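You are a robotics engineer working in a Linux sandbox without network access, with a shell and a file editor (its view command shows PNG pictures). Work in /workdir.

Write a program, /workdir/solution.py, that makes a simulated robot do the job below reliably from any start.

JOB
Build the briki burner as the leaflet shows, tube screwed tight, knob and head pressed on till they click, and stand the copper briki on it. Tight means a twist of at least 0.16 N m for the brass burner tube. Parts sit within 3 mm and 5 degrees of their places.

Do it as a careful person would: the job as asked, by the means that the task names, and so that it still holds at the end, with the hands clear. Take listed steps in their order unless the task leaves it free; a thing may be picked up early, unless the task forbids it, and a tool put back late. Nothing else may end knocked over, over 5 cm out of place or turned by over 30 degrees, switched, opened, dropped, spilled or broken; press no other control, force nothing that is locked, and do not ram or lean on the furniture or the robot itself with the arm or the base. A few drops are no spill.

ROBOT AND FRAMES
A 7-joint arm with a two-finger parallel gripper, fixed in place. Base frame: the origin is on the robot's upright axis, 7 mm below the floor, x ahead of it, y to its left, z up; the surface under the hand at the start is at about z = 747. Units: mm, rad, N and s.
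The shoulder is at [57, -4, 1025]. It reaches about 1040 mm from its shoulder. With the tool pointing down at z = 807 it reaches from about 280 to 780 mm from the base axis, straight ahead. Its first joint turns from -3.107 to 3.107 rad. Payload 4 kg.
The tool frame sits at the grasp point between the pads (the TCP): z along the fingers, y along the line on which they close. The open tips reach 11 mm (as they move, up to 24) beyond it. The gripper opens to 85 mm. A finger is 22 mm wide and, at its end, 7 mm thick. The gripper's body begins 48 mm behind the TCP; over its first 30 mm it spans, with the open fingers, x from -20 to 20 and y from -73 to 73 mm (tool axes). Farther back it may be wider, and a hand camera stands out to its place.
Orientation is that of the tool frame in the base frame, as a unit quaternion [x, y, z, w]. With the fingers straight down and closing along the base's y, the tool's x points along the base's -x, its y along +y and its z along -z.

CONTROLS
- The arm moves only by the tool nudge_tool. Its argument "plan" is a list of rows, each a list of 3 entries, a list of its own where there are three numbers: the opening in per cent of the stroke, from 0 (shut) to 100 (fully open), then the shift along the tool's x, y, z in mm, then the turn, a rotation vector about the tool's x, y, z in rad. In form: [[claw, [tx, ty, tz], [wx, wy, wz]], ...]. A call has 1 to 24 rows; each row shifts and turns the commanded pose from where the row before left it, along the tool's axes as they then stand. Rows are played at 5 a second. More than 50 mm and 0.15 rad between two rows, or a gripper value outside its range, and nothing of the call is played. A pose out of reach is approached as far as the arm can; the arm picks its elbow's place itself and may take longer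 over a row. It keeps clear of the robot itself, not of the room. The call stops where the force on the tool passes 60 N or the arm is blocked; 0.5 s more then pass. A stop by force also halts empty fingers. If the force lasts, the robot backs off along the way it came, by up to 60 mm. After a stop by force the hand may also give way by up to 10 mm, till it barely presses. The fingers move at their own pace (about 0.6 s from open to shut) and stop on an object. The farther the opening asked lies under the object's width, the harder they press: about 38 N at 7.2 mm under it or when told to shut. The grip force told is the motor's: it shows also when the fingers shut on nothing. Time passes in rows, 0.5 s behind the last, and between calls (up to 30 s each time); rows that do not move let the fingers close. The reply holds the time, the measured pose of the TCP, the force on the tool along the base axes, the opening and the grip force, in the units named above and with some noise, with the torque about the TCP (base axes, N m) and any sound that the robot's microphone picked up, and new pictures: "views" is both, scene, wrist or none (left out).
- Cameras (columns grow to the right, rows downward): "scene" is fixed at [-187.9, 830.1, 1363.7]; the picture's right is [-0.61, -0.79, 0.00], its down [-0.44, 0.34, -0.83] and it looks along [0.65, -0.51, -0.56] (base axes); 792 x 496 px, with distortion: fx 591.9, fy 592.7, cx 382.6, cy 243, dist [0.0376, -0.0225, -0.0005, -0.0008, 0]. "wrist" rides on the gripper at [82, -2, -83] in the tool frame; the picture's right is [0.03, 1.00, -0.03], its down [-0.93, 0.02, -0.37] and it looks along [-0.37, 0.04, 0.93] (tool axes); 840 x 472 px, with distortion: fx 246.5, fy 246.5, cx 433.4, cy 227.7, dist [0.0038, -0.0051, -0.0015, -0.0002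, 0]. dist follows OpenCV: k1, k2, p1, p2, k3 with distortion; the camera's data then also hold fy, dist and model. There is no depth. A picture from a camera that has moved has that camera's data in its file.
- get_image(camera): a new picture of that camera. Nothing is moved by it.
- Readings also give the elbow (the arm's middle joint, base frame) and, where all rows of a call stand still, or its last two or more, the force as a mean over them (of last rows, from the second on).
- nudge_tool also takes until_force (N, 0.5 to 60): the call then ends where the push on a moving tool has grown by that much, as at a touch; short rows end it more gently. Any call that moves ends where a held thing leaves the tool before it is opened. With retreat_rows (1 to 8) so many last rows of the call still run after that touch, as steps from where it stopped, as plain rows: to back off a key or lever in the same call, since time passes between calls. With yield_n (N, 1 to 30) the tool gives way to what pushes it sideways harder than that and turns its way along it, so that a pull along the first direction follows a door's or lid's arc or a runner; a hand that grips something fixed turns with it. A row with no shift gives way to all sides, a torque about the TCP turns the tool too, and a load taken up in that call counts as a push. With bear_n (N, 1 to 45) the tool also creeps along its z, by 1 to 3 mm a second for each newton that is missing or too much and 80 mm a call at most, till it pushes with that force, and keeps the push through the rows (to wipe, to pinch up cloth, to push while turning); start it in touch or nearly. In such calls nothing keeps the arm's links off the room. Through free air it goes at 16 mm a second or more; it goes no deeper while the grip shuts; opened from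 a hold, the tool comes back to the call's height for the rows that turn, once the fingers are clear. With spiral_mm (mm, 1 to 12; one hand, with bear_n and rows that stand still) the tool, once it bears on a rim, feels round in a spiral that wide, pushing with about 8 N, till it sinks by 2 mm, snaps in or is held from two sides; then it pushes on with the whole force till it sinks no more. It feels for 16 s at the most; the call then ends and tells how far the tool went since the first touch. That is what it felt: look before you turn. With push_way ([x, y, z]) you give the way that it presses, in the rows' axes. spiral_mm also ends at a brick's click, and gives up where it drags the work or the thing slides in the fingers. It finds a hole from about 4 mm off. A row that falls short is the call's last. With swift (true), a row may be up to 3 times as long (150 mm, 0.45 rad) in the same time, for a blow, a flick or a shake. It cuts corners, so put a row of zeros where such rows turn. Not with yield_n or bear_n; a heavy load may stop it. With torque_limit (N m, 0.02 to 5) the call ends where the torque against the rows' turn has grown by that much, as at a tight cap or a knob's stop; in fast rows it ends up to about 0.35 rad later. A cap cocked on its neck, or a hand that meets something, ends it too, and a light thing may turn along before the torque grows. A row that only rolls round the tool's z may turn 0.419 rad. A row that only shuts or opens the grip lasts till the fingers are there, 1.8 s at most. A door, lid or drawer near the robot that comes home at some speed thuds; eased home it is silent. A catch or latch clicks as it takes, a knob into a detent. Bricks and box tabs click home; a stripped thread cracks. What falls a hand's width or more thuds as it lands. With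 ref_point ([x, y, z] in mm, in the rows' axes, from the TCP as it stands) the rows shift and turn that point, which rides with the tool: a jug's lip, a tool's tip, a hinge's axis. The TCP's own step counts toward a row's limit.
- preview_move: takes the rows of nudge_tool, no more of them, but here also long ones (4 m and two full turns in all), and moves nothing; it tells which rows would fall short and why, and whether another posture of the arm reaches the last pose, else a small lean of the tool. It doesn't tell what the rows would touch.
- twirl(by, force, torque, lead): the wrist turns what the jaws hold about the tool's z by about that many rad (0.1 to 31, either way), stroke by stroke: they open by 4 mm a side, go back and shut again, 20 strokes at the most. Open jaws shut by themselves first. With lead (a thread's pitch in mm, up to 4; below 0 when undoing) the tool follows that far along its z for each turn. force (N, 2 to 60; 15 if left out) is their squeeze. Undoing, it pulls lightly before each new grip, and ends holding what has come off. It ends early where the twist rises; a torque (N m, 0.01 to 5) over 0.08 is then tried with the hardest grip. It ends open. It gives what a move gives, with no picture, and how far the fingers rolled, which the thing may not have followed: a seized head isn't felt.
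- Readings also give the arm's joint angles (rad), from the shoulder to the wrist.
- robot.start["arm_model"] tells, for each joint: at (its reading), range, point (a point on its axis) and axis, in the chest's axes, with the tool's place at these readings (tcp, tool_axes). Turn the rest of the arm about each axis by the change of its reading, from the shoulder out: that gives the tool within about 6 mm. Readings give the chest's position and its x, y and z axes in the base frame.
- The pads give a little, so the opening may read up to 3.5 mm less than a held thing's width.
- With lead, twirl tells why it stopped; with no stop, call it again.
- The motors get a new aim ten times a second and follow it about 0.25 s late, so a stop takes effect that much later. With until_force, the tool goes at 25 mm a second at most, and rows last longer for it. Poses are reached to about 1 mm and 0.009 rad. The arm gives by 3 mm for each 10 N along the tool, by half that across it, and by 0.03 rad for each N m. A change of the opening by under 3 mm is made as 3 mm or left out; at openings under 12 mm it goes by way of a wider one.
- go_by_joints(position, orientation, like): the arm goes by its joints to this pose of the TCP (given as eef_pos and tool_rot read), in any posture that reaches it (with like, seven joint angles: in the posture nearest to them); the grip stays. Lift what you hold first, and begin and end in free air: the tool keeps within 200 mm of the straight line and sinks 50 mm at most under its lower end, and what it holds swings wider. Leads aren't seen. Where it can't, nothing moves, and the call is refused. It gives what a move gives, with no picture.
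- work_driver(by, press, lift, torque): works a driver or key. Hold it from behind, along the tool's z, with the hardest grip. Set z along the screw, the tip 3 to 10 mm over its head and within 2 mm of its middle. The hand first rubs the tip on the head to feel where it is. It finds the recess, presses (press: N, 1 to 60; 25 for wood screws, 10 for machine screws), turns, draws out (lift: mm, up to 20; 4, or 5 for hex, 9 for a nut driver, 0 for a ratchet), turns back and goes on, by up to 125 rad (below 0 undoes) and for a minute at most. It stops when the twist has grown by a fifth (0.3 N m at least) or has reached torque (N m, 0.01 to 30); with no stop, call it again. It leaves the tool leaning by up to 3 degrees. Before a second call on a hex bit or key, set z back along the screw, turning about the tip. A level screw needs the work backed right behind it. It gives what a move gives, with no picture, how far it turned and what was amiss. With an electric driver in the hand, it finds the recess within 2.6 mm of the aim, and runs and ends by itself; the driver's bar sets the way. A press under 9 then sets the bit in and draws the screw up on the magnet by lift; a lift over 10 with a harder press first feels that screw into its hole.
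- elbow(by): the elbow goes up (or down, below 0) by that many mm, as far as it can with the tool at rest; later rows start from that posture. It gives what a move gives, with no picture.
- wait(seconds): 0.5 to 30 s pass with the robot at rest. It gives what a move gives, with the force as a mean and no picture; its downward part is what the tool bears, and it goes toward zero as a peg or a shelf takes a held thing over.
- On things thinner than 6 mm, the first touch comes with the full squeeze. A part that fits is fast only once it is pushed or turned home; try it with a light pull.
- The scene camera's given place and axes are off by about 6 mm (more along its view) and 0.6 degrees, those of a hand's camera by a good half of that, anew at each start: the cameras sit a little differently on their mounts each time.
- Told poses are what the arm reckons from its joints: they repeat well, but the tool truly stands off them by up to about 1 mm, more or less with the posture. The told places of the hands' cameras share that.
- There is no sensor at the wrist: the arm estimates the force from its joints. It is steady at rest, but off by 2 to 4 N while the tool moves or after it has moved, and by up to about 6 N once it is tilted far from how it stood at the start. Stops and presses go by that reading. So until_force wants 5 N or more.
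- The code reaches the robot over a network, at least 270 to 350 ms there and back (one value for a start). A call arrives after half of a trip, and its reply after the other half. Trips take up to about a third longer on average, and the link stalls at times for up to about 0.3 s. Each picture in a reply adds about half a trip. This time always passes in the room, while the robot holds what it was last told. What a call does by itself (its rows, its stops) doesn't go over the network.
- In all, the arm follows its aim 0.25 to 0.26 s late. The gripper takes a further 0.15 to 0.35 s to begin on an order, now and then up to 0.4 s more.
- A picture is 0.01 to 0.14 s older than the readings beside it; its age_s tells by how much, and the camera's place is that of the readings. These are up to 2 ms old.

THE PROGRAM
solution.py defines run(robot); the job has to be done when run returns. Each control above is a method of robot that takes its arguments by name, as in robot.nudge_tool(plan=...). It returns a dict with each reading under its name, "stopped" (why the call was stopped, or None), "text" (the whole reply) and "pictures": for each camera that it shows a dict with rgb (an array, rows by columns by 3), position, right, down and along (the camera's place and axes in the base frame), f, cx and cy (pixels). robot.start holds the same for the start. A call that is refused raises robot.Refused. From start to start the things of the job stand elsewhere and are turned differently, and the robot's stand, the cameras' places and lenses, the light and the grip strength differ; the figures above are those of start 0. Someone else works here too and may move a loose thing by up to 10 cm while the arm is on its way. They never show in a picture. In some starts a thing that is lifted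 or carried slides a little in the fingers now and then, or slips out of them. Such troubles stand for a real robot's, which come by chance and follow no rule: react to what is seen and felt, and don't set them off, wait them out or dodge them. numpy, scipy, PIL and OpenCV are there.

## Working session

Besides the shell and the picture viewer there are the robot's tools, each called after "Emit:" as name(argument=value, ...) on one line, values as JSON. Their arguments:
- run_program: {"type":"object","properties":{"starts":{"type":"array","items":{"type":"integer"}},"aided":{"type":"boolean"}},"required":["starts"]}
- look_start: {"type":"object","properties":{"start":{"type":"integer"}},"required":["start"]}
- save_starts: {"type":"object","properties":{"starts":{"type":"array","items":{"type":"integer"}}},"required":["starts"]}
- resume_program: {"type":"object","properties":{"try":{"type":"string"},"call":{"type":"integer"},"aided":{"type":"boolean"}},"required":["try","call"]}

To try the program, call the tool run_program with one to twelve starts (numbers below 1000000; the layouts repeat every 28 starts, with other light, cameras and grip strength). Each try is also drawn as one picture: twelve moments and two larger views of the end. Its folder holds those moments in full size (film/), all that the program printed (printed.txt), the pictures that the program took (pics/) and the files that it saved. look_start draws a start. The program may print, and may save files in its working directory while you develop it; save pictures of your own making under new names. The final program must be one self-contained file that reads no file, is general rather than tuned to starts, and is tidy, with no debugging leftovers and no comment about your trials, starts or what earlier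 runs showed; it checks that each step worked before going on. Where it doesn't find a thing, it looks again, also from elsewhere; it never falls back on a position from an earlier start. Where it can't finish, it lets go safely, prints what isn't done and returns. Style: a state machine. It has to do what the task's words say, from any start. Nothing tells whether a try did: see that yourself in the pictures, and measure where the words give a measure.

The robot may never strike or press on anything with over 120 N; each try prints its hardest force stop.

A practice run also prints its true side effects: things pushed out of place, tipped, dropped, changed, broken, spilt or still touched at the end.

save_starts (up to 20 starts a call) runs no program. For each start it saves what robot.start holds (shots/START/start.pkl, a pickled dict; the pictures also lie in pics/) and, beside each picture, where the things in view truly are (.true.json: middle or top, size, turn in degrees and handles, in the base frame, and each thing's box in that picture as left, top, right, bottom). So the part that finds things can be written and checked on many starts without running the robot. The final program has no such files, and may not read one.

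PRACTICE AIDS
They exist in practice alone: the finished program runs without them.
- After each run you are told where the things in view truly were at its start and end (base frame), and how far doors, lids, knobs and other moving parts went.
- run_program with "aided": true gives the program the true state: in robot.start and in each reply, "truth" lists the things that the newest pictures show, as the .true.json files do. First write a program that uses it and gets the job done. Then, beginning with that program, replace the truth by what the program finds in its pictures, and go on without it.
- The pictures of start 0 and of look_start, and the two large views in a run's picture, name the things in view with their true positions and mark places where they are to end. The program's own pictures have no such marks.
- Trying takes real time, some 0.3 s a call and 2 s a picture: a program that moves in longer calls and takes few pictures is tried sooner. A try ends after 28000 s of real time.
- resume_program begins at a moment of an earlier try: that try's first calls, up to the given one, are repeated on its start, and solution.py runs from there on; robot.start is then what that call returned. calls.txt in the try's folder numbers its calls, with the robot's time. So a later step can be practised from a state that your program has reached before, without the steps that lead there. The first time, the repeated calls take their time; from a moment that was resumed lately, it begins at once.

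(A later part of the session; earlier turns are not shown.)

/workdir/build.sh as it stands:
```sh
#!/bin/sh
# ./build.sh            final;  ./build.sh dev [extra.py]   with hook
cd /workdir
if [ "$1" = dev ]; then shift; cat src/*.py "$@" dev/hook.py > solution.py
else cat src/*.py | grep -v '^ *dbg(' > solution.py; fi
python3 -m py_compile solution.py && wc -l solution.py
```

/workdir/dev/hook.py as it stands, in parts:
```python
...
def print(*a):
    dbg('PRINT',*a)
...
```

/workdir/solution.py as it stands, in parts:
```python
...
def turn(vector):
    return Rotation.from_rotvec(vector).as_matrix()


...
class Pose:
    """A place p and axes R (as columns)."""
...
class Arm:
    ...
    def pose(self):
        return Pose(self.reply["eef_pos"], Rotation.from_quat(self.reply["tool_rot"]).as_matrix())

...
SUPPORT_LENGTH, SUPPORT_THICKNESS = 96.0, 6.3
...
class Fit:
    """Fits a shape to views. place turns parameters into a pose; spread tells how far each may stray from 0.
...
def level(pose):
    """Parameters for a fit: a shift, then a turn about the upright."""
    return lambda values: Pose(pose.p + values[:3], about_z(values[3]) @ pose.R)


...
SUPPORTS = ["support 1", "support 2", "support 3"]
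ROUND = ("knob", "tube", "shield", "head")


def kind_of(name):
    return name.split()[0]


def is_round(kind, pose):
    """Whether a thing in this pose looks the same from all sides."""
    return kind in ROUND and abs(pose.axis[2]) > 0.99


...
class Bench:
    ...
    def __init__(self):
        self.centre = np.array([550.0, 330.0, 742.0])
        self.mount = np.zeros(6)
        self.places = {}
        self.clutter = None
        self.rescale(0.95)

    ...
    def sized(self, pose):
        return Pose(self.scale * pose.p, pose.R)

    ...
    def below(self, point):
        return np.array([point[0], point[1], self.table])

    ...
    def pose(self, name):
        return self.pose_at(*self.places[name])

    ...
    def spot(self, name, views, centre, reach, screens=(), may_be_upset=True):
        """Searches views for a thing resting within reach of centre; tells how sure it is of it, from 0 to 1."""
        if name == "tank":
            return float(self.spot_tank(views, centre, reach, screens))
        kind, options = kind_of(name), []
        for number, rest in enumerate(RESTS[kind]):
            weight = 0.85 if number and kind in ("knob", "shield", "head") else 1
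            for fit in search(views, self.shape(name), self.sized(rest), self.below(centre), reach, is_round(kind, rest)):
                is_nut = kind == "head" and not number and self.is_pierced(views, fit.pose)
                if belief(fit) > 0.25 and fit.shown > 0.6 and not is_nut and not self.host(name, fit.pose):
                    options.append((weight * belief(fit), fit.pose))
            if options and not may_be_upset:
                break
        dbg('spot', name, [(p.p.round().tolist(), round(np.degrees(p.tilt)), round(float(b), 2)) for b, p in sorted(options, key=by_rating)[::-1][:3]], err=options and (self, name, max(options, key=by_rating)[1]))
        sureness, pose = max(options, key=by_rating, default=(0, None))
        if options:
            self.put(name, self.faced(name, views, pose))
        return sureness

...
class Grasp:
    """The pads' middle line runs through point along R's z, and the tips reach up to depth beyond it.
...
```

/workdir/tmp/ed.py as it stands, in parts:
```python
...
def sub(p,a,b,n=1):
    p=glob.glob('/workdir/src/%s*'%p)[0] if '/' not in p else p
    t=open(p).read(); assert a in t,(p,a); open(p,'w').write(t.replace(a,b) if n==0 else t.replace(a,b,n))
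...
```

```bash
cd /workdir && cat src/i_job.py
```

```text
# ---------------------------------------------------------------- choosing a grasp and a target

# Where each part's foot ends up in the tank's frame, and how much higher it first meets its seat.
SEATS = {"knob": (Pose(STEM), STEM_TOP - STEM[2]),
         "tube": (Pose(BOSS_TOP * Z), STUD_TOP - BOSS_TOP),
         "shield": (Pose((BOSS_TOP + TUBE_SHOULDER) * Z), TUBE_LENGTH - TUBE_SHOULDER),
         "head": (Pose((BOSS_TOP + TUBE_SHOULDER + 2.8) * Z), TUBE_LENGTH - TUBE_SHOULDER - 2.8),
         "support": (Pose(SOCKET_FLOOR * Z), SOCKET_TOP - SOCKET_FLOOR),
         "briki": (Pose((SOCKET_FLOOR + SUPPORT_LENGTH) * Z, SOCKETS[0].R), 0.0)}
DRAWN_BACK = Pose(-22 * Z)


class Target:
    """A place for a part, and how high above it the part meets its seat."""

    def __init__(self, carrier, pose, entry=0.0):
        self.place, self.carrier, self.entry = (carrier, pose), carrier, entry


class Planner:
    """Works out how to take one part and where to put it. Targets come as (cost, target), the cheapest first."""

    def __init__(self, hand, part):
        self.hand, self.bench, self.kinematics = hand, hand.bench, hand.kinematics
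        self.part, self.kind = part, kind_of(part)
        self.shunned, self.stops = [], {}

    def room(self):
        return self.hand.room(self.part, *(["shield", "tube"] if self.kind == "head" else []))

    def seats(self):
        """Targets that have the part in its place on the burner."""
        bench = self.bench
        seat, entry = SEATS[self.kind]
        if self.kind == "support":
            poses = [bench.sized(socket @ seat) for socket in SOCKETS]
            options = [(0, pose) for pose in poses if bench.is_vacant("tank", pose, self.part)]
        else:
            yaws = sorted(np.radians(np.arange(-180, 180, 15)), key=abs)
            weight = 2.0 if self.kind == "briki" else 0.0
            options = [(weight * np.sqrt(abs(yaw)), bench.sized(seat) @ Pose(R=about_z(yaw))) for yaw in yaws]
        return [(cost, Target("tank", pose, bench.scale * entry)) for cost, pose in options]

    def stands(self):
        """Targets that have the part upright, to be taken anew."""
        bench = self.bench
        if self.kind == "support":
            return [(0, Target("block", pose, bench.scale * (BLOCK_TOP - SLOT_FLOOR)))
                    for ways in bench.slots(0) for pose in ways if bench.is_vacant("block", pose, None)]
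        return [(cost, Target(None, Pose(spot, about_z(yaw)))) for cost, spot in self.hand.free_spots(self.part)
                for yaw in np.radians(np.arange(0, 360, 20))]

    def beds(self):
        """Targets that have the part lying, to be taken anew from another side."""
        bench, options = self.bench, []
        rests = [bench.sized(rest) for rest in BEDS.get(self.kind, RESTS[self.kind]) if abs(rest.axis[2]) < 0.5]
        yaws = np.outer((1.9, 2.4, 1.5, 2.9, 1.0), (1, -1)).ravel()
        for (cost, spot), rest, yaw in itertools.product(self.hand.free_spots(self.part), rests, yaws):
            pose = Pose(spot, about_z(self.kinematics.outward(spot) + yaw - bearing(rest.axis))) @ rest
            pose += (spot - pose(bench.shape(self.part).probes.mean(0))) * [1, 1, 0]
            options.append((cost, Target(None, pose)))
        return options

    def stages(self):
        """Where the part can be taken, the best first: a method that lists targets, and how slanted a grasp may be."""
        return [(self.seats, {"tube": 0.01, "head": 0.3}.get(self.kind, 0.7)), (self.stands, 1.2), (self.beds, np.pi)]

    def awkwardness(self, target):
        """A cost for a stop on the way from which the part is hard to take on to the next stage."""
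        pose = self.bench.pose_at(*target.place)
        key = (*pose.p.round(), 0 if is_round(self.kind, pose) else pose.R.round(2).tobytes())
        if target.carrier != "tank" and key not in self.stops:
            targets, greatest_slant = self.stages()[int(pose.tilt > 1)]
            usual = 1 + pose.tilt
            self.stops[key] = np.clip(self.best_grasp(pose, targets(), greatest_slant, usual)[0] - usual, 0, 10)
        return self.stops.get(key, 0.0)

    def best_target(self, targets, hold, width, room):
        def hardship(target):
            tool = self.bench.pose_at(*target.place) @ hold.inverse()
            cost = room.hardship([tool, tool @ DRAWN_BACK, tool + (target.entry + 25) * Z], min(STROKE, width + 6))
            return cost if cost == np.inf else cost + self.awkwardness(target)

        return cheapest(targets, hardship)

    def best_grasp(self, pose, targets, greatest_slant, enough=0.0):
        """The cost of taking the part from a pose to one of the targets, and the grasp for it."""
        bench, room, shape = self.bench, self.room(), self.bench.shape(self.part)
        onward = {}

        def hardship(grasp):
            tool = pose @ grasp.tool
            cost = room.hardship([tool, tool + 45 * Z], grasp.opening)
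            if cost == np.inf:
                return cost
            balls = hand_balls(round(grasp.opening))
            if (shape.distance(grasp.tool(balls[:, :3])) - balls[:, 3]).min() < 0.5:
                return np.inf
            alike = tuple(grasp.tool.R[2].round(2)) if self.kind in ROUND and pose.tilt < 3 else grasp
            if alike not in onward:
                onward[alike] = self.best_target(targets, grasp.tool.inverse(), grasp.width, room)[0]
            return cost + onward[alike] + sum(norm(turn_of(tool.R.T @ other)) < 0.5 for other in self.shunned)

        grasps = grasps_of(self.kind, pose, bench.scale, bench.table)
        return cheapest([(grasp.cost, grasp) for grasp in grasps if grasp.slant <= greatest_slant], hardship, enough)

    def way(self):
        """A grasp, and the method that lists its targets: the seat if it can be reached, else a stop on the way."""
        self.stops = {}
        for targets, greatest_slant in self.stages():
            cost, grasp = self.best_grasp(self.bench.pose(self.part), targets(), greatest_slant)
            dbg('grasp', targets.__name__, '%.2f' % cost, grasp and '%.2f' % grasp.slant)
            if cost < np.inf:
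                return grasp, targets
        raise Setback("there is no way to take it")


# ---------------------------------------------------------------- the job

STEPS = ["knob", "tube", "shield", "head", *SUPPORTS, "briki"]
PRESSED = ("knob", "head")
TIGHT = 0.2  # N m: the twist that the job asks for, and a margin
THREAD = 24.0  # rad from the thread's start to its end
PATIENCE = 16


class Job:
    """The state machine. Each state is a method that returns the next state."""

    def __init__(self, robot):
        self.bench = Bench()
        self.hand = Hand(robot, self.bench)
        self.arm, self.kinematics = self.hand.arm, self.hand.kinematics
        self.todo = list(STEPS)
        self.planner = Planner(self.hand, self.todo[0])
        self.survey_offsets = itertools.cycle((0, 12, -12))
        self.overview = self.grasp = self.targets = self.target = None
        self.is_measured = self.is_fast = False
        self.tries = self.misses = self.screwed = 0

    def run(self):
        state = self.survey
        while state:
            dbg('STATE', state.__name__, self.part)
            try:
                state = state()
            except Setback as setback:
                print(f"{self.part}: {setback}")
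                self.tries += 1
                state = self.recover if self.tries < PATIENCE else self.give_up

    @property
    def part(self):
        return self.planner.part

    @property
    def kind(self):
        return self.planner.kind

    @property
    def goal(self):
        """The part's pose at its target."""
        return self.bench.pose_at(*self.target.place)

    @property
    def height(self):
        """How far the part in the hand is above its target."""
        return self.hand.carried().p[2] - self.goal.p[2]

    # ------------------------------------------------------------ getting to know the bench

    def survey(self):
        self.overview = self.hand.survey(next(self.survey_offsets))
        return self.take_stock if self.is_measured else self.measure

    def measure(self):
        """Looks at the tank from all round and touches the table, for the scale, the camera's mount and the height."""
        bench, hand = self.bench, self.hand
        tank = bench.spot_drum(self.overview, bench.centre, 520, 20)
        if tank is None:
            raise Setback("the tank was not found")
        bench.put("tank", tank)
        bench.clutter = Clutter(self.overview, bench.centre, [])
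        top, aside = tank.p + 70 * Z, heading(self.kinematics.outward(tank.p) + TAU / 4)
        views = [hand.look_at(top + shift * aside, distance, turn_by, slant) for shift, distance, turn_by, slant
                 in ((0, 270, 0, 0.3), (80, 190, 0, 0.5), (0, 190, 2, 0), (-80, 180, 0, 0), (0, 190, -2, 0))]
        tank, scale = calibrate(views, tank, bench.scale, 30)
        bench.centre[2] = tank.p[2]
        bench.centre[2] = hand.touch_table()
        tank, scale = calibrate(views, Pose(bench.below(tank.p)), scale, 0)
        bench.rescale(scale)
        bench.put("tank", tank)
        self.is_measured = True
        return self.take_stock

    def take_stock(self):
        """Finds the parts that are still to be fitted; everything else is clutter."""
        bench, views = self.bench, self.overview
        for name in self.todo:
            bench.places.pop(name, None)
        if self.tries:
            bench.spot("tank", views, bench.centre, 520)
        if bench.spot("block", views, bench.centre, 520):
            bench.spot_supports([name for name in SUPPORTS if name in self.todo], views)
        for name in reversed(self.todo):
            if name not in bench.places:
                bench.spot(name, views, bench.centre, 520, may_be_upset=self.tries and kind_of(name) == self.kind)
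        for name, prop in itertools.product(self.todo, ("block", "tank", "briki")):
            if name not in bench.places and prop in bench.places:
                bench.spot_propped(name, views, bench.middle(prop))
        bench.clutter = Clutter(views, bench.centre, bench.solids(bench.places))
        return self.choose

    # ------------------------------------------------------------ fitting a part

    def choose(self):
        """Plans how to take the part. A fallen support waits till the others have left the block."""
        self.tries += 1
        if self.tries > PATIENCE:
            return self.give_up
        if self.kind == "support" and self.part not in self.bench.riders("tank") + self.bench.riders("block"):
            self.planner.part = next(iter(self.bench.riders("block")), self.part)
        if self.part not in self.bench.places:
            raise Setback("it was not found")
        self.grasp, self.targets = self.planner.way()
        return self.approach

    def approach(self):
        """Comes down over the part and measures it twice on the way."""
        self.arm.grip(self.grasp.opening)
        for go, rise in ((self.hand.travel, 110), (self.arm.move, 45)):
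            go(self.kinematics.raised(self.bench.pose(self.part) @ self.grasp.tool, rise))
            if not self.hand.sight(self.part):
                raise Setback("it is no longer where it was seen")
        return self.pick

    def pick(self):
        bench, hand, arm = self.bench, self.hand, self.arm
        tool = bench.pose(self.part) @ self.grasp.tool
        arm.move(tool + 35 * Z)
        if arm.feel(tool, 10) and arm.pose.p[2] > tool.p[2] + 2.5:
            self.planner.shunned.append(tool.R)
            raise Setback("the fingers met something on the way down")
        arm.grip(0)
        if abs(arm.width - self.grasp.width) > 4.5:
            self.planner.shunned.append(tool.R)
            arm.grip(max(self.grasp.opening, arm.width + 8))
            raise Setback("the fingers did not close on it")
        hand.take(self.part, self.grasp)
        self.target, self.misses, self.screwed = None, 0, 0
        self.is_fast = arm.clicked = False
        arm.rise(45)
        return self.carry

    def carry(self):
        """Takes the part over its target, above everything that may have been moved meanwhile."""
        bench, hand, planner = self.bench, self.hand, self.planner
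        self.target = planner.best_target(self.targets(), hand.hold, self.arm.width, planner.room())[1]
        if self.target is None:
            raise Setback("there is no way to put it there")
        rise = max(bench.top(*bench.places) + 20 - self.goal.p[2], self.target.entry + 25)
        hand.travel(self.kinematics.raised(self.goal @ hand.hold.inverse(), rise))
        if self.target.carrier and not hand.sight(self.target.carrier):
            raise Setback(f"the {self.target.carrier} is no longer where it was seen")
        return self.lower

    def lower(self):
        """Lowers the part till it touches; where it has met the rim of its seat, feels round for the way in."""
        hand, arm, target = self.hand, self.arm, self.target
        above = self.goal @ hand.hold.inverse() + (target.entry + 20) * Z
        is_far = norm(above.p - arm.pose.p) > 20
        is_early = arm.feel(above, 9, 5)
        if target.carrier and is_far and not hand.sight(target.carrier):
            raise Setback(f"the {target.carrier} is no longer where it was seen")
        tool = self.goal @ hand.hold.inverse()
        if not is_early:
            arm.feel(tool + (target.entry + 14) * Z)
        for _ in range(2):
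            if self.height > target.entry + 2:
                arm.feel(tool + -8 * Z)
        dbg('height %.1f entry %.1f' % (self.height, target.entry), truth_of=hand)
        if target.entry and self.height > target.entry - 1.5 and not arm.clicked:
            arm.bear(12, spiral_mm=3 + 3 * self.misses)
            dbg('height %.1f' % self.height, truth_of=hand)
            if self.height > target.entry - 1.5 and "sank" not in str(arm.reply["stopped"]) and not arm.clicked:
                self.misses += 2 * (self.height > target.entry + 15)
                raise Setback("it did not go into its seat")
        if target.carrier == "tank" and self.kind == "tube":
            return self.screw
        if target.carrier == "tank" and self.kind in PRESSED:
            arm.push(12)
            self.is_fast = arm.clicked
        return self.release

    def release(self):
        """Lets go, draws the fingers back, and rises."""
        arm = self.arm
        arm.grip(self.grasp.width + 6)
        self.hand.leave(self.target.place)
        if self.grasp.slant > 0.7:
            arm.move(arm.aim @ DRAWN_BACK, 12)
        arm.rise(50)
        if self.target.carrier == "tank":
            return self.check
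        return self.find if self.target.carrier or self.goal.tilt > 1 else self.choose

    def screw(self):
        """Turns the tube down on its stud till it is tight. If it binds early it is cocked, and is undone again."""
        hand, arm = self.hand, self.arm
        if not hand.load:
            tool = self.goal @ self.grasp.tool + 3 * Z
            arm.grip(self.grasp.opening)
            hand.travel(tool + 50 * Z)
            arm.feel(tool, 10)
            arm.grip(0)
        arm.bear(10)
        hand.leave(self.target.place)
        for _ in range(3):
            angle, twist = arm.twirl(20)
            self.screwed += angle
            if twist:
                break
        if 0 < twist <= TIGHT:
            twist = self.tighten_by_knurl()
        self.is_fast = twist > TIGHT and self.screwed > THREAD / 2
        if twist > TIGHT and not self.is_fast:
            self.screwed = max(0, self.screwed + arm.twirl(-self.screwed - 2)[0])
        arm.grip(self.grasp.opening)
        arm.rise(50)
        hand.find("tank")
        return self.check

    def tighten_by_knurl(self):
        """Takes the tube where it gives most leverage, for when the pads or the tank slip; tells the twist."""
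        arm, width = self.arm, 2 * KNURL_RADIUS * self.bench.scale
        arm.grip(width + 9)
        arm.feel(arm.pose + (self.goal.p[2] + 9 * self.bench.scale + tip_reach(width) - arm.pose.p[2]) * Z, 8)
        return arm.wrench()

    def press(self):
        """Pushes the part home with the shut finger tips."""
        bench, hand, arm = self.bench, self.hand, self.arm
        top = self.goal.p + bench.shape(self.part).corners[:, 2].max() * Z
        tool = hand.pressing([(0, top)], self.planner.room())
        arm.grip(0)
        hand.travel(tool + 35 * Z)
        arm.feel(tool + -6 * Z)
        arm.push(50)
        dbg('pressed', arm.pose.p[2] - tool.p[2], arm.clicked)
        self.is_fast = arm.clicked or abs(arm.pose.p[2] - tool.p[2]) < 1.2
        arm.rise(50)
        return self.check

    def check(self):
        """Looks whether the part sits in its place, and sees to what is still amiss."""
        bench, seen = self.bench, self.hand.confirm(self.part)
        if seen is None:
            bench.put(self.part, Pose(bench.below(self.goal.p)))
            raise Setback("it is not in its place")
        off = seen.p - self.goal.p
        dbg('check', off, self.is_fast)
        if self.kind in PRESSED:
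            remedy = None if self.is_fast else self.press
        elif self.kind == "tube":
            remedy = None if self.is_fast else self.screw
        elif self.kind == "briki":
            is_askew = abs(wrap(seen.yaw - self.goal.yaw)) > 0.07 and self.tries < 5
            remedy = None if norm(off) < 2.0 and not is_askew else self.choose
        else:
            remedy = None if off[2] < self.target.entry / 2 else self.choose
        if remedy is None:
            return self.go_on
        bench.put(self.part, seen, "tank")
        self.tries += 1
        return remedy if self.tries < PATIENCE else self.give_up

    def go_on(self):
        self.bench.places[self.part] = self.target.place
        self.todo.remove(self.part)
        if not self.todo:
            return self.finish
        self.planner, self.tries = Planner(self.hand, self.todo[0]), 0
        return self.choose

    # ------------------------------------------------------------ setbacks and the end

    def recover(self):
        """Backs off, and goes on from what the fingers tell."""
        bench, hand, arm = self.bench, self.hand, self.arm
        if hand.load:
            with contextlib.suppress(Setback):
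                arm.grip(0)
        if hand.load and arm.width < self.grasp.width / 2:
            where = (arm.last_holding + arm.pose.p) / 2
            is_over_seat = self.target and self.target.carrier == "tank" and norm((where - self.goal.p)[:2]) < 20
            hand.leave(self.target.place if is_over_seat else (None, Pose(bench.below(where))))
        arm.rise(np.clip(bench.table + 300 - arm.pose.p[2], 0, 50))
        if not self.is_measured:
            return self.survey
        if not hand.load:
            return self.find
        self.misses += 1
        if self.target and self.target.carrier and not hand.find(self.target.carrier) or self.misses > 2:
            self.targets = self.planner.stands if self.targets == self.planner.seats else self.planner.beds
            self.misses = 0
        return self.carry

    def find(self):
        """Looks for the part round its last place from several sides, then all over the bench."""
        bench, hand = self.bench, self.hand
        if self.part not in bench.places or self.tries % 6 == 0:
            return self.survey
        if bench.carrier(self.part) == "tank":
            hand.find("tank")
            return self.check
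        if bench.carrier(self.part) != "block":
            return self.choose if hand.find(self.part) else self.survey
        if not hand.find("block"):
            return self.survey
        bench.spot_supports(bench.riders("block"), list(itertools.islice(hand.looks_round("block"), 2)))
        return self.choose

    def give_up(self):
        """Puts down what the hand holds."""
        hand, arm = self.hand, self.arm
        if hand.load:
            self.targets = self.planner.stands
            with contextlib.suppress(Setback):
                self.carry()
            with contextlib.suppress(Setback):
                arm.feel(Pose(self.bench.below(arm.pose.p), arm.pose.R))
                arm.grip(self.grasp.opening)
        return self.finish

    def finish(self):
        with contextlib.suppress(Setback):
            self.arm.rise(60)
        print(f"Not done: {', '.join(self.todo)}." if self.todo else "The burner is built and the briki stands on it.")


def run(robot):
    Job(robot).run()
```

```bash
cd /workdir && cp -r src keep/src035 && ./build.sh && awk 'length>120{print FILENAME": "FNR": "$0}' solution.py; grep -n "dbg\|truth\|open(" solution.py; python3 -m pyflakes solution.py 2>&1 | head; cat tmp/ed.py; python3 - <<'E'
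import ast,re,collections
s=open('/workdir/solution.py').read()
t=ast.parse(s)
names=set()
for n in ast.walk(t):
    if isinstance(n,(ast.FunctionDef,ast.ClassDef)): names.add(n.name)
    if isinstance(n,ast.Name) and isinstance(n.ctx,ast.Store): names.add(n.id)
    if isinstance(n,ast.Attribute) and isinstance(n.ctx,ast.Store): names.add(n.attr)
    if isinstance(n,ast.arg): names.add(n.arg)
c=collections.Counter(re.findall(r'\w+',s))
print([n for n in names if c[n]<2])
# per function unused locals/args
for f in ast.walk(t):
    if isinstance(f,ast.FunctionDef):
        st={n.id for n in ast.walk(f) if isinstance(n,ast.Name) and isinstance(n.ctx,ast.Store)}|{a.arg for a in f.args.args}
        ld={n.id for n in ast.walk(f) if isinstance(n,ast.Name) and isinstance(n.ctx,ast.Load)}
        if st-ld-{'_','self'}: print(f.name,st-ld-{'_','self'})
E
cat dev/hook.py; cat tmp/s.sh; ls runs/035*/
```

```text
2007 solution.py
solution.py: 1200:         fits = [Fit(views, shape, level(pose @ Pose(R=turn(lean * X))), (1, 1, 1, 0.03), 3) for lean in (0, -0.06, 0.06)]
solution.py: 1212:             for fit in search(views, self.shape(name), self.sized(rest), self.below(centre), reach, is_round(kind, rest)):
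solution.py: 1335:         holds = (((1, 0, 73), 14, 0), ((-2, 0, 84), 14, 0.5), ((0, 0, 73), 2, 1), ((0, 0, 45), 2, 1.5), ((0, 0, 20), 2, 2))
solution.py: 1336:         found = [Grasp(pose, table + 1.5, s * np.array(point), R, SUPPORT_THICKNESS * s, depth, 8 - 7 * pose.tilt, 18, cost)
python3.13: No module named pyflakes
import glob
def sub(p,a,b,n=1):
    p=glob.glob('/workdir/src/%s*'%p)[0] if '/' not in p else p
    t=open(p).read(); assert a in t,(p,a); open(p,'w').write(t.replace(a,b) if n==0 else t.replace(a,b,n))
def between(p,a,b,new):
    p=glob.glob('/workdir/src/%s*'%p)[0] if '/' not in p else p
    t=open(p).read(); i=t.index(a); j=t.index(b,i+1) if b else len(t); open(p,'w').write(t[:i]+new+t[j:])
['__matmul__', '__call__', '__add__']

# ---- dev hook
import pickle as _pk, builtins as _b, traceback as _tb
np.set_printoptions(suppress=True,precision=2,linewidth=200)
_out=None;_log=[]
def _err(b,name,P):
    k=kind_of(name);T=[t for t in (_log[-1].get('truth') or []) if t['name'].split()[-1]==k]
    if not T: return ''
    c=b.shape(name).corners;c=P((c.max(0)+c.min(0))/2);t=min(T,key=lambda t:norm(c-t['centre']))
    dy=0 if is_round(k,P) or (k!='tube' and P.tilt>.3) else wrap((bearing(P.axis) if k=='tube' else P.yaw)+(k=='tank')*np.pi/2-np.radians(t['yaw']))
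    e=c-t['centre']
    if k=='briki': e=P.p-t['centre']+43.8*b.scale*heading(np.radians(t['yaw']))+55*b.scale*Z
    if k=='tank': e[2]=0
    return 'ERR %s %.1f tilt %s'%(e.round(1),np.degrees(dy),t['tilt'])
def dbg(*a,truth_of=None,err=None,extra=None):
    if extra and '_extra' in globals(): _extra(extra)
    if err: a=(*a,_err(*err))
    if _out and a: _b.print(*a,file=_out,flush=True)
    h=truth_of
    if h and h.load:
        T=[t for t in (_log[-1].get('truth') or []) if t['name'].split()[-1]==kind_of(h.load)]
        if not T: return
        c=np.vstack(h.bench.shape(h.load).solids);P=h.carried();c=P((c.max(0)+c.min(0))/2)
        t=min(T,key=lambda t:norm(c-t['centre']));dbg('   TRUE',h.load,(t['centre']-c)@h.arm.pose.R,'tilt',t['tilt'],'vs %.0f'%np.degrees(P.tilt),'w',h.arm.width)
def print(*a):
    dbg('PRINT',*a)
class _Spy:
    def __init__(s,r): s._r=r; s.start=r.start; s.Refused=r.Refused; s.n=0; s.np=0; s.last=r.start; _log.append(r.start|{'tag':'start'})
    def __getattr__(s,name):
        f=getattr(s._r,name)
        def g(**k):
            import sys
            fr=sys._getframe(1);st=[]
            while fr and len(st)<8: st.append(fr.f_code.co_name); fr=fr.f_back
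            tag='<'.join([x for x in st if x not in('call','play','run','<module>','_run_code','_run_module_as_main')][:3])
            try: r=f(**k)
            except s.Refused as e: dbg('  REFUSED',name,e); raise
            if 'time' in r:
                s.last=r; s.n+=1
                dbg('  #%d %s %s t%.0f'%(s.n,tag,{a:b for a,b in k.items() if a not in('plan','push_way','position','orientation','like')} or '',r['time']),r['eef_pos'],'F',r['force'],'w',r['grip_width'],'q3 %.2f'%r['joint angles'][2])
                for l in r['text'].split('\n'):
                    if not l.startswith(('time','eef_pos','tool_rot','force','wrist_torque','grip_','joint','elbow','chest','pictures','mean force')): dbg('      |',l[:230])
            if r.get('pictures'): s.np+=1
            _log.append(s.last|{'pictures':{}}|r|{'tag':tag,'args':k,'name':name})
            return r
        return g
_run=run
def run(robot):
    global _out
    _out=open('out.txt','w')
    try: _run(_Spy(robot))
    except Exception: dbg(_tb.format_exc()); raise
    finally:
        for r in _log:
            r['pictures']={c:p|{'rgb':cv2.imencode('.png',p['rgb'],[cv2.IMWRITE_PNG_COMPRESSION,1])[1]} for c,p in (r.get('pictures') or {}).items()}
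        _pk.dump(_log,open('log.pkl','wb'))
#!/bin/sh
# summary of a batch
cd /workdir/tmp; python3 fin.py "$@"
runs/035_start85/:
calls.txt
film
film.png
log.pkl
out.txt
pics
printed.txt
solution.py

runs/035_start97/:
calls.txt
film
film.png
log.pkl
out.txt
pics
printed.txt
solution.py

runs/035_start98/:
calls.txt
film
film.png
log.pkl
out.txt
pics
printed.txt
solution.py
```

```bash
cd /workdir/tmp && python3 - <<'E'
from ed import *
sub('f_','''        fits = [Fit(views, shape, level(pose @ Pose(R=turn(lean * X))), (1, 1, 1, 0.03), 3) for lean in (0, -0.06, 0.06)]
''','''        fits = [Fit(views, shape, level(pose @ Pose(R=turn(lean * X))), (1, 1, 1, 0.03), 3)
                for lean in (0, -0.06, 0.06)]
''')
sub('f_','''        kind, options = kind_of(name), []
''','''        kind, centre, options = kind_of(name), self.below(centre), []
''')
sub('f_','self.sized(rest), self.below(centre), reach, is_round(kind, rest))','self.sized(rest), centre, reach, is_round(kind, rest))')
sub('g_','''        holds = (((1, 0, 73), 14, 0), ((-2, 0, 84), 14, 0.5), ((0, 0, 73), 2, 1), ((0, 0, 45), 2, 1.5), ((0, 0, 20), 2, 2))
        found = [Grasp(pose, table + 1.5, s * np.array(point), R, SUPPORT_THICKNESS * s, depth, 8 - 7 * pose.tilt, 18, cost)
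''','''        holds = (((1, 0, 73), 14, 0), ((-2, 0, 84), 14, 0.5), ((0, 0, 73), 2, 1), ((0, 0, 45), 2, 1.5),
                 ((0, 0, 20), 2, 2))
        width, least = SUPPORT_THICKNESS * s, 8 - 7 * pose.tilt
        found = [Grasp(pose, table + 1.5, s * np.array(point), R, width, depth, least, 18, cost)
''')
sub('f_','''        self.centre = np.array([550.0, 330.0, 742.0])
''','''        self.centre = np.array(SEARCH_CENTRE)
''')
sub('f_','''ROUND = ("knob", "tube", "shield", "head")
''','''ROUND = ("knob", "tube", "shield", "head")
SEARCH_CENTRE = (550.0, 330.0, 742.0)  # the middle of the area that is searched; its height is put right by touch
''')
E
cd /workdir && ./build.sh && awk 'length>120' solution.py; head -30 runs/035_start97/calls.txt; cat tmp/fin.py
```

```text
2011 solution.py
1 8.5 s go_by_joints
2 8.8 s get_image
3 11.3 s go_by_joints
4 11.7 s get_image
5 13.7 s go_by_joints
6 14.1 s get_image
7 17.1 s go_by_joints
8 17.4 s get_image
9 20.5 s go_by_joints
10 20.8 s get_image
11 23.4 s go_by_joints
12 23.8 s get_image
13 27.9 s go_by_joints
14 28.2 s get_image
15 34.2 s go_by_joints
16 34.6 s get_image
17 36.0 s nudge_tool
18 46.9 s go_by_joints
19 47.9 s nudge_tool
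20 48.2 s get_image
21 49.5 s nudge_tool
22 56.4 s go_by_joints
23 57.4 s nudge_tool
24 57.7 s get_image
25 59.0 s nudge_tool
26 65.9 s go_by_joints
27 66.3 s get_image
28 69.3 s nudge_tool
29 72.6 s go_by_joints
30 74.2 s nudge_tool
import sys,glob,pickle,numpy as np,itertools,re
for d in [d for a in sys.argv[1:] for d in sorted(glob.glob('../runs/%s*'%a))]:
    L=pickle.load(open(d+'/log.pkl','rb'));o=open(d+'/out.txt').read();T={}
    for r in L:
        n={}
        for t in r.get('truth') or []: n.setdefault(t['name'].split()[-1],[]).append(t)
        T.update(n)
    s=d[8:]+' L%d t%.0f'%(int(d.split('start')[1])%28,L[-1]['time'])
    s+=' F%.0f snaps%d ref%d'%(max(np.linalg.norm(r['force']) for r in L),o.count('heard: snap'),o.count('REFUSED'))
    if T:
        k=T['tank'][0];sc=k['size'][0]/150;z=k['foot_top_z'][0];b=T['briki'][0];y=np.radians(b['yaw'])
        e=np.array(b['centre'][:2])-43.8*sc*np.array([np.cos(y),np.sin(y)])-k['centre'][:2]
        s+=' briki off%.1f yaw%d tilt%d dz'%(np.linalg.norm(e),(b['yaw']-k['yaw']+30+180)%360-180,b['tilt'])
        for n,h in (('knob',50.3),('tube',62.7),('shield',108.2),('head',111),('support',47),('briki',143)):
            s+=' '+','.join('%.0f'%(t['foot_top_z'][0]-z-h*sc) for t in T[n])
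    print(s)
    for l,g in itertools.groupby(l.strip(' |') for l in o.split('\n') if (l.startswith('PRINT') and 'is built' not in l) or 'Error' in l or ('heard' in l and 'snap' not in l) or 'too hard' in l): print('    ',len(list(g)),l.replace('PRINT ','')[:110])
```

Emit:
run_program(starts=[100,101,102,103,104,105,106,107,108,109,110,111])

```text
start 100: the program ran to its end; ended at 1101 s after 434 calls; force stops 0; side effects: none; picture: runs/036_start100/film.png
truly, at the start (base frame, mm): blue burner tank middle [532.0, 347.0, 770.0], turned 8.0 degrees; steel wind shield middle [496.0, 624.0, 743.0], turned 24.0 degrees; black pot support middle [609.0, 157.0, 788.0], turned -18.0 degrees; black pot support middle [621.0, 195.0, 788.0], turned -18.0 degrees; black pot support middle [633.0, 232.0, 788.0], turned -18.0 degrees; copper briki middle [670.0, 446.0, 787.0], turned 126.0 degrees; black valve knob middle [399.0, 624.0, 745.0], turned -143.0 degrees; brass burner tube middle [453.0, 553.0, 747.0], turned 86.0 degrees; brass burner head middle [355.0, 430.0, 745.0], turned 120.0 degrees; small parts block middle [637.0, 190.0, 748.0], turned -18.0 degrees
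truly, at the end (base frame, mm): blue burner tank middle [532.0, 347.0, 770.0], turned -39.0 degrees; steel wind shield middle [532.0, 348.0, 844.0], turned -1.0 degrees; black pot support middle [557.0, 379.0, 825.0], turned 52.0 degrees; black pot support middle [547.0, 310.0, 825.0], turned -69.0 degrees; black pot support middle [492.0, 354.0, 825.0], turned 171.0 degrees; copper briki middle [546.0, 310.0, 921.0], turned -70.0 degrees; black valve knob middle [502.0, 310.0, 792.0], turned 60.0 degrees; brass burner tube middle [532.0, 347.0, 823.0], turned 89.0 degrees; brass burner head middle [532.0, 347.0, 848.0], turned 148.0 degrees; small parts block middle [636.0, 190.0, 748.0], turned -18.0 degrees
tube: it slipped out of the fingers
tube: it slipped out of the fingers
head: it slipped out of the fingers
head: there is no way to put it there
head: there is no way to put it there
head: there is no way to put it there
briki: it is no longer where it was seen
The burner is built and the briki stands on it.

start 101: the program ran to its end; ended at 596 s after 249 calls; force stops 0; side effects: none; picture: runs/036_start101/film.png
truly, at the start (base frame, mm): blue burner tank middle [557.0, 324.0, 783.0], turned -48.0 degrees; steel wind shield middle [366.0, 391.0, 755.0], turned -169.0 degrees; black pot support middle [672.0, 136.0, 801.0], turned -32.0 degrees; black pot support middle [693.0, 171.0, 801.0], turned -32.0 degrees; black pot support middle [715.0, 206.0, 801.0], turned -32.0 degrees; copper briki middle [809.0, 286.0, 800.0], turned -19.0 degrees; black valve knob middle [557.0, 561.0, 757.0], turned 148.0 degrees; brass burner tube middle [461.0, 477.0, 760.0], turned -44.0 degrees; brass burner head middle [533.0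, 179.0, 757.0], turned -109.0 degrees; blue trough lid middle [386.0, 584.0, 762.0], turned 38.0 degrees; brass thumb nut middle [158.0, 590.0, 755.0], turned -57.0 degrees; brass thumb nut middle [108.0, 602.0, 755.0], turned -31.0 degrees
truly, at the end (base frame, mm): blue burner tank middle [556.0, 324.0, 783.0], turned -55.0 degrees; steel wind shield middle [556.0, 324.0, 860.0], turned -179.0 degrees; black pot support middle [560.0, 283.0, 840.0], turned -85.0 degrees; black pot support middle [589.0, 348.0, 840.0], turned 35.0 degrees; black pot support middle [519.0, 341.0, 840.0], turned 155.0 degrees; copper briki middle [560.0, 282.0, 939.0], turned -84.0 degrees; black valve knob middle [516.0, 295.0, 806.0], turned 123.0 degrees
The burner is built and the briki stands on it.

start 102: the program ran to its end; ended at 645 s after 253 calls; force stops 0; side effects: none; picture: runs/036_start102/film.png
truly, at the start (base frame, mm): blue burner tank middle [483.0, 468.0, 775.0], turned 143.0 degrees; steel wind shield middle [366.0, 320.0, 745.0], turned -164.0 degrees; black pot support middle [424.0, 225.0, 794.0], turned -36.0 degrees; black pot support middle [449.0, 260.0, 794.0], turned -36.0 degrees; black pot support middle [475.0, 295.0, 794.0], turned -36.0 degrees; copper briki middle [611.0, 335.0, 793.0], turned -12.0 degrees; black valve knob middle [349.0, 550.0, 747.0], turned 4.0 degrees; brass burner tube middle [307.0, 424.0, 750.0], turned -100.0 degrees; brass burner head middle [227.0, 491.0, 747.0], turned 164.0 degrees; small parts block middle [463.0, 250.0, 751.0], turned -36.0 degrees; briki burner leaflet middle [563.0, 689.0, 862.0], turned -50.0 degrees
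truly, at the end (base frame, mm): blue burner tank middle [483.0, 467.0, 775.0], turned 141.0 degrees; steel wind shield middle [484.0, 468.0, 855.0], turned 126.0 degrees; black pot support middle [468.0, 507.0, 834.0], turned 111.0 degrees; black pot support middle [456.0, 434.0, 834.0], turned -129.0 degrees; copper briki middle [468.0, 509.0, 938.0], turned 110.0 degrees; black valve knob middle [516.0, 507.0, 799.0], turned -6.0 degrees; brass burner tube middle [483.0, 467.0, 832.0], turned -16.0 degrees; brass burner head middle [483.0, 467.0, 860.0], turned 139.0 degrees; small parts block middle [463.0, 250.0, 751.0], turned -36.0 degrees
The burner is built and the briki stands on it.

start 103: the program ran to its end; ended at 642 s after 255 calls; force stops 0; side effects: none; picture: runs/036_start103/film.png
truly, at the start (base frame, mm): blue burner tank middle [422.0, 443.0, 776.0], turned -85.0 degrees; steel wind shield middle [418.0, 766.0, 749.0], turned 93.0 degrees; black pot support middle [548.0, 335.0, 793.0], turned -76.0 degrees; black pot support middle [586.0, 345.0, 793.0], turned -76.0 degrees; black pot support middle [624.0, 355.0, 793.0], turned -76.0 degrees; copper briki middle [604.0, 516.0, 792.0], turned -52.0 degrees; black valve knob middle [270.0, 516.0, 750.0], turned 77.0 degrees; brass burner tube middle [500.0, 617.0, 753.0], turned 49.0 degrees; brass burner head middle [348.0, 568.0, 750.0], turned -175.0 degrees; small parts block middle [590.0, 330.0, 754.0], turned -76.0 degrees
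truly, at the end (base frame, mm): blue burner tank middle [420.0, 444.0, 776.0], turned -119.0 degrees; steel wind shield middle [421.0, 444.0, 849.0], turned 93.0 degrees; black pot support middle [386.0, 424.0, 830.0], turned -149.0 degrees; black pot support middle [420.0, 483.0, 830.0], turned 91.0 degrees; black pot support middle [455.0, 424.0, 830.0], turned -30.0 degrees; copper briki middle [386.0, 422.0, 925.0], turned -148.0 degrees; black valve knob middle [379.0, 467.0, 798.0], turned 48.0 degrees; brass burner tube middle [420.0, 444.0, 828.0], turned -42.0 degrees; brass burner head middle [420.0, 444.0, 854.0], turned 155.0 degrees
The burner is built and the briki stands on it.

start 104: the program ran to its end; ended at 803 s after 325 calls; force stops 0; side effects: none; picture: runs/036_start104/film.png
truly, at the start (base frame, mm): blue burner tank middle [562.0, 449.0, 772.0], turned -68.0 degrees; steel wind shield middle [432.0, 557.0, 743.0], turned 59.0 degrees; black pot support middle [494.0, 170.0, 790.0], turned -34.0 degrees; black pot support middle [518.0, 205.0, 790.0], turned -34.0 degrees; black pot support middle [542.0, 240.0, 790.0], turned -34.0 degrees; copper briki middle [724.0, 313.0, 789.0], turned -31.0 degrees; black valve knob middle [499.0, 315.0, 744.0], turned -101.0 degrees; brass burner tube middle [368.0, 678.0, 747.0], turned 71.0 degrees; brass burner head middle [292.0, 348.0, 744.0], turned -83.0 degrees; small parts block middle [532.0, 195.0, 748.0], turned -34.0 degrees; tumbler middle [656.0, 119.0, 780.0], turned 69.0 degrees; pepper mill middle [276.0, 496.0, 824.0], turned -173.0 degrees
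truly, at the end (base frame, mm): blue burner tank middle [561.0, 450.0, 772.0], turned -72.0 degrees; steel wind shield middle [560.0, 451.0, 851.0], turned 15.0 degrees; black pot support middle [552.0, 409.0, 830.0], turned -102.0 degrees; black pot support middle [530.0, 478.0, 830.0], turned 138.0 degrees; copper briki middle [551.0, 407.0, 933.0], turned -101.0 degrees; black valve knob middle [512.0, 434.0, 795.0], turned -144.0 degrees; brass burner tube middle [561.0, 450.0, 828.0], turned -17.0 degrees; brass burner head middle [561.0, 450.0, 856.0], turned -81.0 degrees; pepper mill middle [276.0, 496.0, 824.0], turned -173.0 degrees
tube: it slipped out of the fingers
tube: it is no longer where it was seen
tube: it slipped out of the fingers
The burner is built and the briki stands on it.

start 105: the program ran to its end; ended at 638 s after 253 calls; force stops 0; side effects: none; picture: runs/036_start105/film.png
truly, at the start (base frame, mm): blue burner tank middle [542.0, 403.0, 771.0], turned 61.0 degrees; steel wind shield middle [431.0, 263.0, 742.0], turned 116.0 degrees; black pot support middle [445.0, 160.0, 790.0], turned -46.0 degrees; black pot support middle [475.0, 190.0, 790.0], turned -46.0 degrees; black pot support middle [506.0, 219.0, 790.0], turned -46.0 degrees; copper briki middle [665.0, 254.0, 788.0], turned 113.0 degrees; black valve knob middle [349.0, 368.0, 743.0], turned -22.0 degrees; brass burner tube middle [330.0, 542.0, 746.0], turned -39.0 degrees; brass burner head middle [427.0, 558.0, 743.0], turned 134.0 degrees; small parts block middle [487.0, 177.0, 747.0], turned -46.0 degrees; pepper mill middle [893.0, 295.0, 823.0], turned -49.0 degrees
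truly, at the end (base frame, mm): blue burner tank middle [542.0, 403.0, 771.0], turned 61.0 degrees; steel wind shield middle [542.0, 404.0, 851.0], turned 56.0 degrees; black pot support middle [543.0, 360.0, 830.0], turned -89.0 degrees; black pot support middle [579.0, 426.0, 830.0], turned 31.0 degrees; black pot support middle [504.0, 424.0, 829.0], turned 151.0 degrees; copper briki middle [579.0, 426.0, 934.0], turned 30.0 degrees; black valve knob middle [587.0, 379.0, 795.0], turned -38.0 degrees; brass burner tube middle [542.0, 403.0, 828.0], turned -156.0 degrees; brass burner head middle [542.0, 403.0, 855.0], turned 119.0 degrees
The burner is built and the briki stands on it.

start 106: the program ran to its end; ended at 631 s after 241 calls; force stops 0; side effects: none; picture: runs/036_start106/film.png
truly, at the start (base frame, mm): blue burner tank middle [459.0, 175.0, 780.0], turned -154.0 degrees; steel wind shield middle [524.0, 431.0, 751.0], turned 82.0 degrees; black pot support middle [605.0, 46.0, 798.0], turned -46.0 degrees; black pot support middle [635.0, 75.0, 798.0], turned -46.0 degrees; black pot support middle [666.0, 105.0, 798.0], turned -46.0 degrees; copper briki middle [735.0, 179.0, 797.0], turned 139.0 degrees; black valve knob middle [656.0, 280.0, 752.0], turned 125.0 degrees; brass burner tube middle [525.0, 308.0, 755.0], turned -62.0 degrees; brass burner head middle [537.0, 19.0, 752.0], turned 46.0 degrees; small parts block middle [647.0, 63.0, 756.0], turned -46.0 degrees
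truly, at the end (base frame, mm): blue burner tank middle [459.0, 175.0, 780.0], turned -155.0 degrees; steel wind shield middle [459.0, 175.0, 859.0], turned 46.0 degrees; black pot support middle [417.0, 178.0, 838.0], turned 175.0 degrees; black pot support middle [477.0, 137.0, 838.0], turned -65.0 degrees; black pot support middle [483.0, 210.0, 838.0], turned 55.0 degrees; copper briki middle [416.0, 180.0, 941.0], turned 174.0 degrees; black valve knob middle [437.0, 221.0, 803.0], turned 72.0 degrees; brass burner tube middle [459.0, 175.0, 836.0], turned -176.0 degrees; brass burner head middle [459.0, 175.0, 864.0], turned -169.0 degrees
The burner is built and the briki stands on it.

start 107: the program ran to its end; ended at 729 s after 307 calls; force stops 0; side effects: none; picture: runs/036_start107/film.png
truly, at the start (base frame, mm): blue burner tank middle [555.0, 347.0, 780.0], turned 60.0 degrees; steel wind shield middle [272.0, 463.0, 750.0], turned 137.0 degrees; black pot support middle [721.0, 243.0, 799.0], turned -174.0 degrees; black pot support middle [726.0, 201.0, 799.0], turned -174.0 degrees; black pot support middle [730.0, 158.0, 799.0], turned -174.0 degrees; copper briki middle [566.0, 152.0, 798.0], turned 54.0 degrees; black valve knob middle [393.0, 347.0, 752.0], turned -44.0 degrees; brass burner tube middle [381.0, 528.0, 755.0], turned 92.0 degrees; brass burner head middle [334.0, 374.0, 752.0], turned -34.0 degrees; blue trough lid middle [324.0, 612.0, 757.0], turned 33.0 degrees; batter sieve middle [231.0, 658.0, 752.0], turned 37.0 degrees; brass thumb nut middle [91.0, 595.0, 750.0], turned -85.0 degrees
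truly, at the end (base frame, mm): blue burner tank middle [555.0, 347.0, 780.0], turned 60.0 degrees; steel wind shield middle [555.0, 347.0, 860.0], turned 121.0 degrees; black pot support middle [518.0, 368.0, 839.0], turned 150.0 degrees; black pot support middle [555.0, 304.0, 839.0], turned -90.0 degrees; black pot support middle [592.0, 369.0, 839.0], turned 30.0 degrees; copper briki middle [593.0, 370.0, 944.0], turned 30.0 degrees; black valve knob middle [600.0, 321.0, 804.0], turned 0.0 degrees; brass burner tube middle [555.0, 347.0, 837.0], turned 130.0 degrees; brass burner head middle [555.0, 347.0, 865.0], turned -65.0 degrees
knob: the tank was not found
The burner is built and the briki stands on it.

start 108: the program ran to its end; ended at 681 s after 268 calls; force stops 0; side effects: none; picture: runs/036_start108/film.png
truly, at the start (base frame, mm): blue burner tank middle [556.0, 372.0, 775.0], turned 40.0 degrees; steel wind shield middle [434.0, 188.0, 747.0], turned -64.0 degrees; black pot support middle [748.0, 183.0, 793.0], turned 47.0 degrees; black pot support middle [718.0, 211.0, 793.0], turned 47.0 degrees; black pot support middle [688.0, 239.0, 793.0], turned 47.0 degrees; copper briki middle [616.0, 96.0, 792.0], turned 22.0 degrees; black valve knob middle [540.0, 134.0, 748.0], turned -133.0 degrees; brass burner tube middle [380.0, 463.0, 751.0], turned 40.0 degrees; brass burner head middle [295.0, 290.0, 748.0], turned -78.0 degrees; pepper mill middle [696.0, 2.0, 828.0], turned 94.0 degrees; green coffee pack middle [583.0, -420.0, 758.0], turned -78.0 degrees
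truly, at the end (base frame, mm): blue burner tank middle [552.0, 370.0, 775.0], turned 40.0 degrees; steel wind shield middle [553.0, 370.0, 851.0], turned -55.0 degrees; black pot support middle [593.0, 376.0, 831.0], turned 10.0 degrees; black pot support middle [539.0, 331.0, 831.0], turned -110.0 degrees; black pot support middle [526.0, 401.0, 831.0], turned 130.0 degrees; copper briki middle [593.0, 378.0, 931.0], turned 10.0 degrees; black valve knob middle [584.0, 332.0, 798.0], turned -35.0 degrees; brass burner tube middle [552.0, 370.0, 829.0], turned 61.0 degrees; brass burner head middle [552.0, 370.0, 856.0], turned -84.0 degrees; briki burner leaflet middle [772.0, 508.0, 873.0], turned -37.0 degrees
tube: it is no longer where it was seen
briki: it slipped out of the fingers
The burner is built and the briki stands on it.

start 109: the program ran to its end; ended at 677 s after 267 calls; force stops 1, the hardest at 60 N; side effects: none; picture: runs/036_start109/film.png
truly, at the start (base frame, mm): blue burner tank middle [522.0, 475.0, 781.0], turned 105.0 degrees; steel wind shield middle [192.0, 486.0, 754.0], turned 144.0 degrees; black pot support middle [719.0, 279.0, 798.0], turned 42.0 degrees; black pot support middle [692.0, 308.0, 798.0], turned 42.0 degrees; black pot support middle [666.0, 337.0, 798.0], turned 42.0 degrees; copper briki middle [520.0, 199.0, 797.0], turned -123.0 degrees; black valve knob middle [413.0, 341.0, 755.0], turned 21.0 degrees; brass burner tube middle [323.0, 404.0, 758.0], turned 160.0 degrees; brass burner head middle [311.0, 555.0, 755.0], turned -38.0 degrees; small parts block middle [704.0, 319.0, 759.0], turned 42.0 degrees
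truly, at the end (base frame, mm): blue burner tank middle [523.0, 474.0, 781.0], turned 83.0 degrees; steel wind shield middle [523.0, 475.0, 854.0], turned 151.0 degrees; black pot support middle [546.0, 506.0, 835.0], turned 53.0 degrees; black pot support middle [484.0, 479.0, 835.0], turned 173.0 degrees; black pot support middle [538.0, 439.0, 835.0], turned -67.0 degrees; copper briki middle [547.0, 508.0, 930.0], turned 54.0 degrees; brass burner tube middle [523.0, 474.0, 833.0], turned 35.0 degrees; brass burner head middle [523.0, 474.0, 859.0], turned -46.0 degrees
tube: it slipped out of the fingers
The burner is built and the briki stands on it.

start 110: the program ran to its end; ended at 692 s after 263 calls; force stops 0; side effects: none; picture: runs/036_start110/film.png
truly, at the start (base frame, mm): blue burner tank middle [381.0, 321.0, 783.0], turned -166.0 degrees; steel wind shield middle [321.0, 540.0, 755.0], turned -143.0 degrees; black pot support middle [527.0, 177.0, 801.0], turned -59.0 degrees; black pot support middle [563.0, 198.0, 801.0], turned -59.0 degrees; black pot support middle [598.0, 220.0, 801.0], turned -59.0 degrees; copper briki middle [763.0, 189.0, 800.0], turned -32.0 degrees; black valve knob middle [271.0, 432.0, 757.0], turned -86.0 degrees; brass burner tube middle [463.0, 438.0, 759.0], turned -98.0 degrees; brass burner head middle [509.0, 501.0, 757.0], turned 44.0 degrees; small parts block middle [571.0, 184.0, 760.0], turned -59.0 degrees
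truly, at the end (base frame, mm): blue burner tank middle [382.0, 321.0, 783.0], turned -168.0 degrees; steel wind shield middle [382.0, 321.0, 860.0], turned -73.0 degrees; black pot support middle [390.0, 280.0, 840.0], turned -79.0 degrees; black pot support middle [342.0, 334.0, 840.0], turned 162.0 degrees; black pot support middle [413.0, 348.0, 840.0], turned 42.0 degrees; copper briki middle [342.0, 334.0, 940.0], turned 161.0 degrees; black valve knob middle [371.0, 369.0, 806.0], turned -103.0 degrees; brass burner tube middle [382.0, 321.0, 838.0], turned 87.0 degrees; brass burner head middle [382.0, 321.0, 865.0], turned -110.0 degrees
The burner is built and the briki stands on it.

start 111: the program ran to its end; ended at 588 s after 224 calls; force stops 0; side effects: none; picture: runs/036_start111/film.png
truly, at the start (base frame, mm): blue burner tank middle [424.0, 436.0, 775.0], turned -27.0 degrees; steel wind shield middle [365.0, 594.0, 749.0], turned -33.0 degrees; black pot support middle [703.0, 322.0, 791.0], turned 48.0 degrees; black pot support middle [674.0, 347.0, 791.0], turned 48.0 degrees; black pot support middle [646.0, 372.0, 791.0], turned 48.0 degrees; copper briki middle [548.0, 297.0, 791.0], turned 58.0 degrees; black valve knob middle [188.0, 445.0, 750.0], turned -123.0 degrees; brass burner tube middle [228.0, 497.0, 753.0], turned -157.0 degrees; brass burner head middle [284.0, 291.0, 750.0], turned -25.0 degrees; pepper mill middle [375.0, 238.0, 831.0], turned 164.0 degrees
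truly, at the end (base frame, mm): blue burner tank middle [423.0, 436.0, 775.0], turned -34.0 degrees; steel wind shield middle [422.0, 436.0, 846.0], turned -37.0 degrees; black pot support middle [440.0, 402.0, 827.0], turned -64.0 degrees; black pot support middle [385.0, 438.0, 827.0], turned 177.0 degrees; black pot support middle [444.0, 467.0, 827.0], turned 56.0 degrees; copper briki middle [440.0, 401.0, 919.0], turned -62.0 degrees; black valve knob middle [397.0, 398.0, 796.0], turned -155.0 degrees; brass burner tube middle [423.0, 436.0, 825.0], turned 12.0 degrees; brass burner head middle [423.0, 436.0, 850.0], turned -75.0 degrees; pepper mill middle [375.0, 238.0, 831.0], turned 164.0 degrees; briki burner leaflet middle [652.0, 634.0, 877.0], turned -46.0 degrees
The burner is built and the briki stands on it.
```

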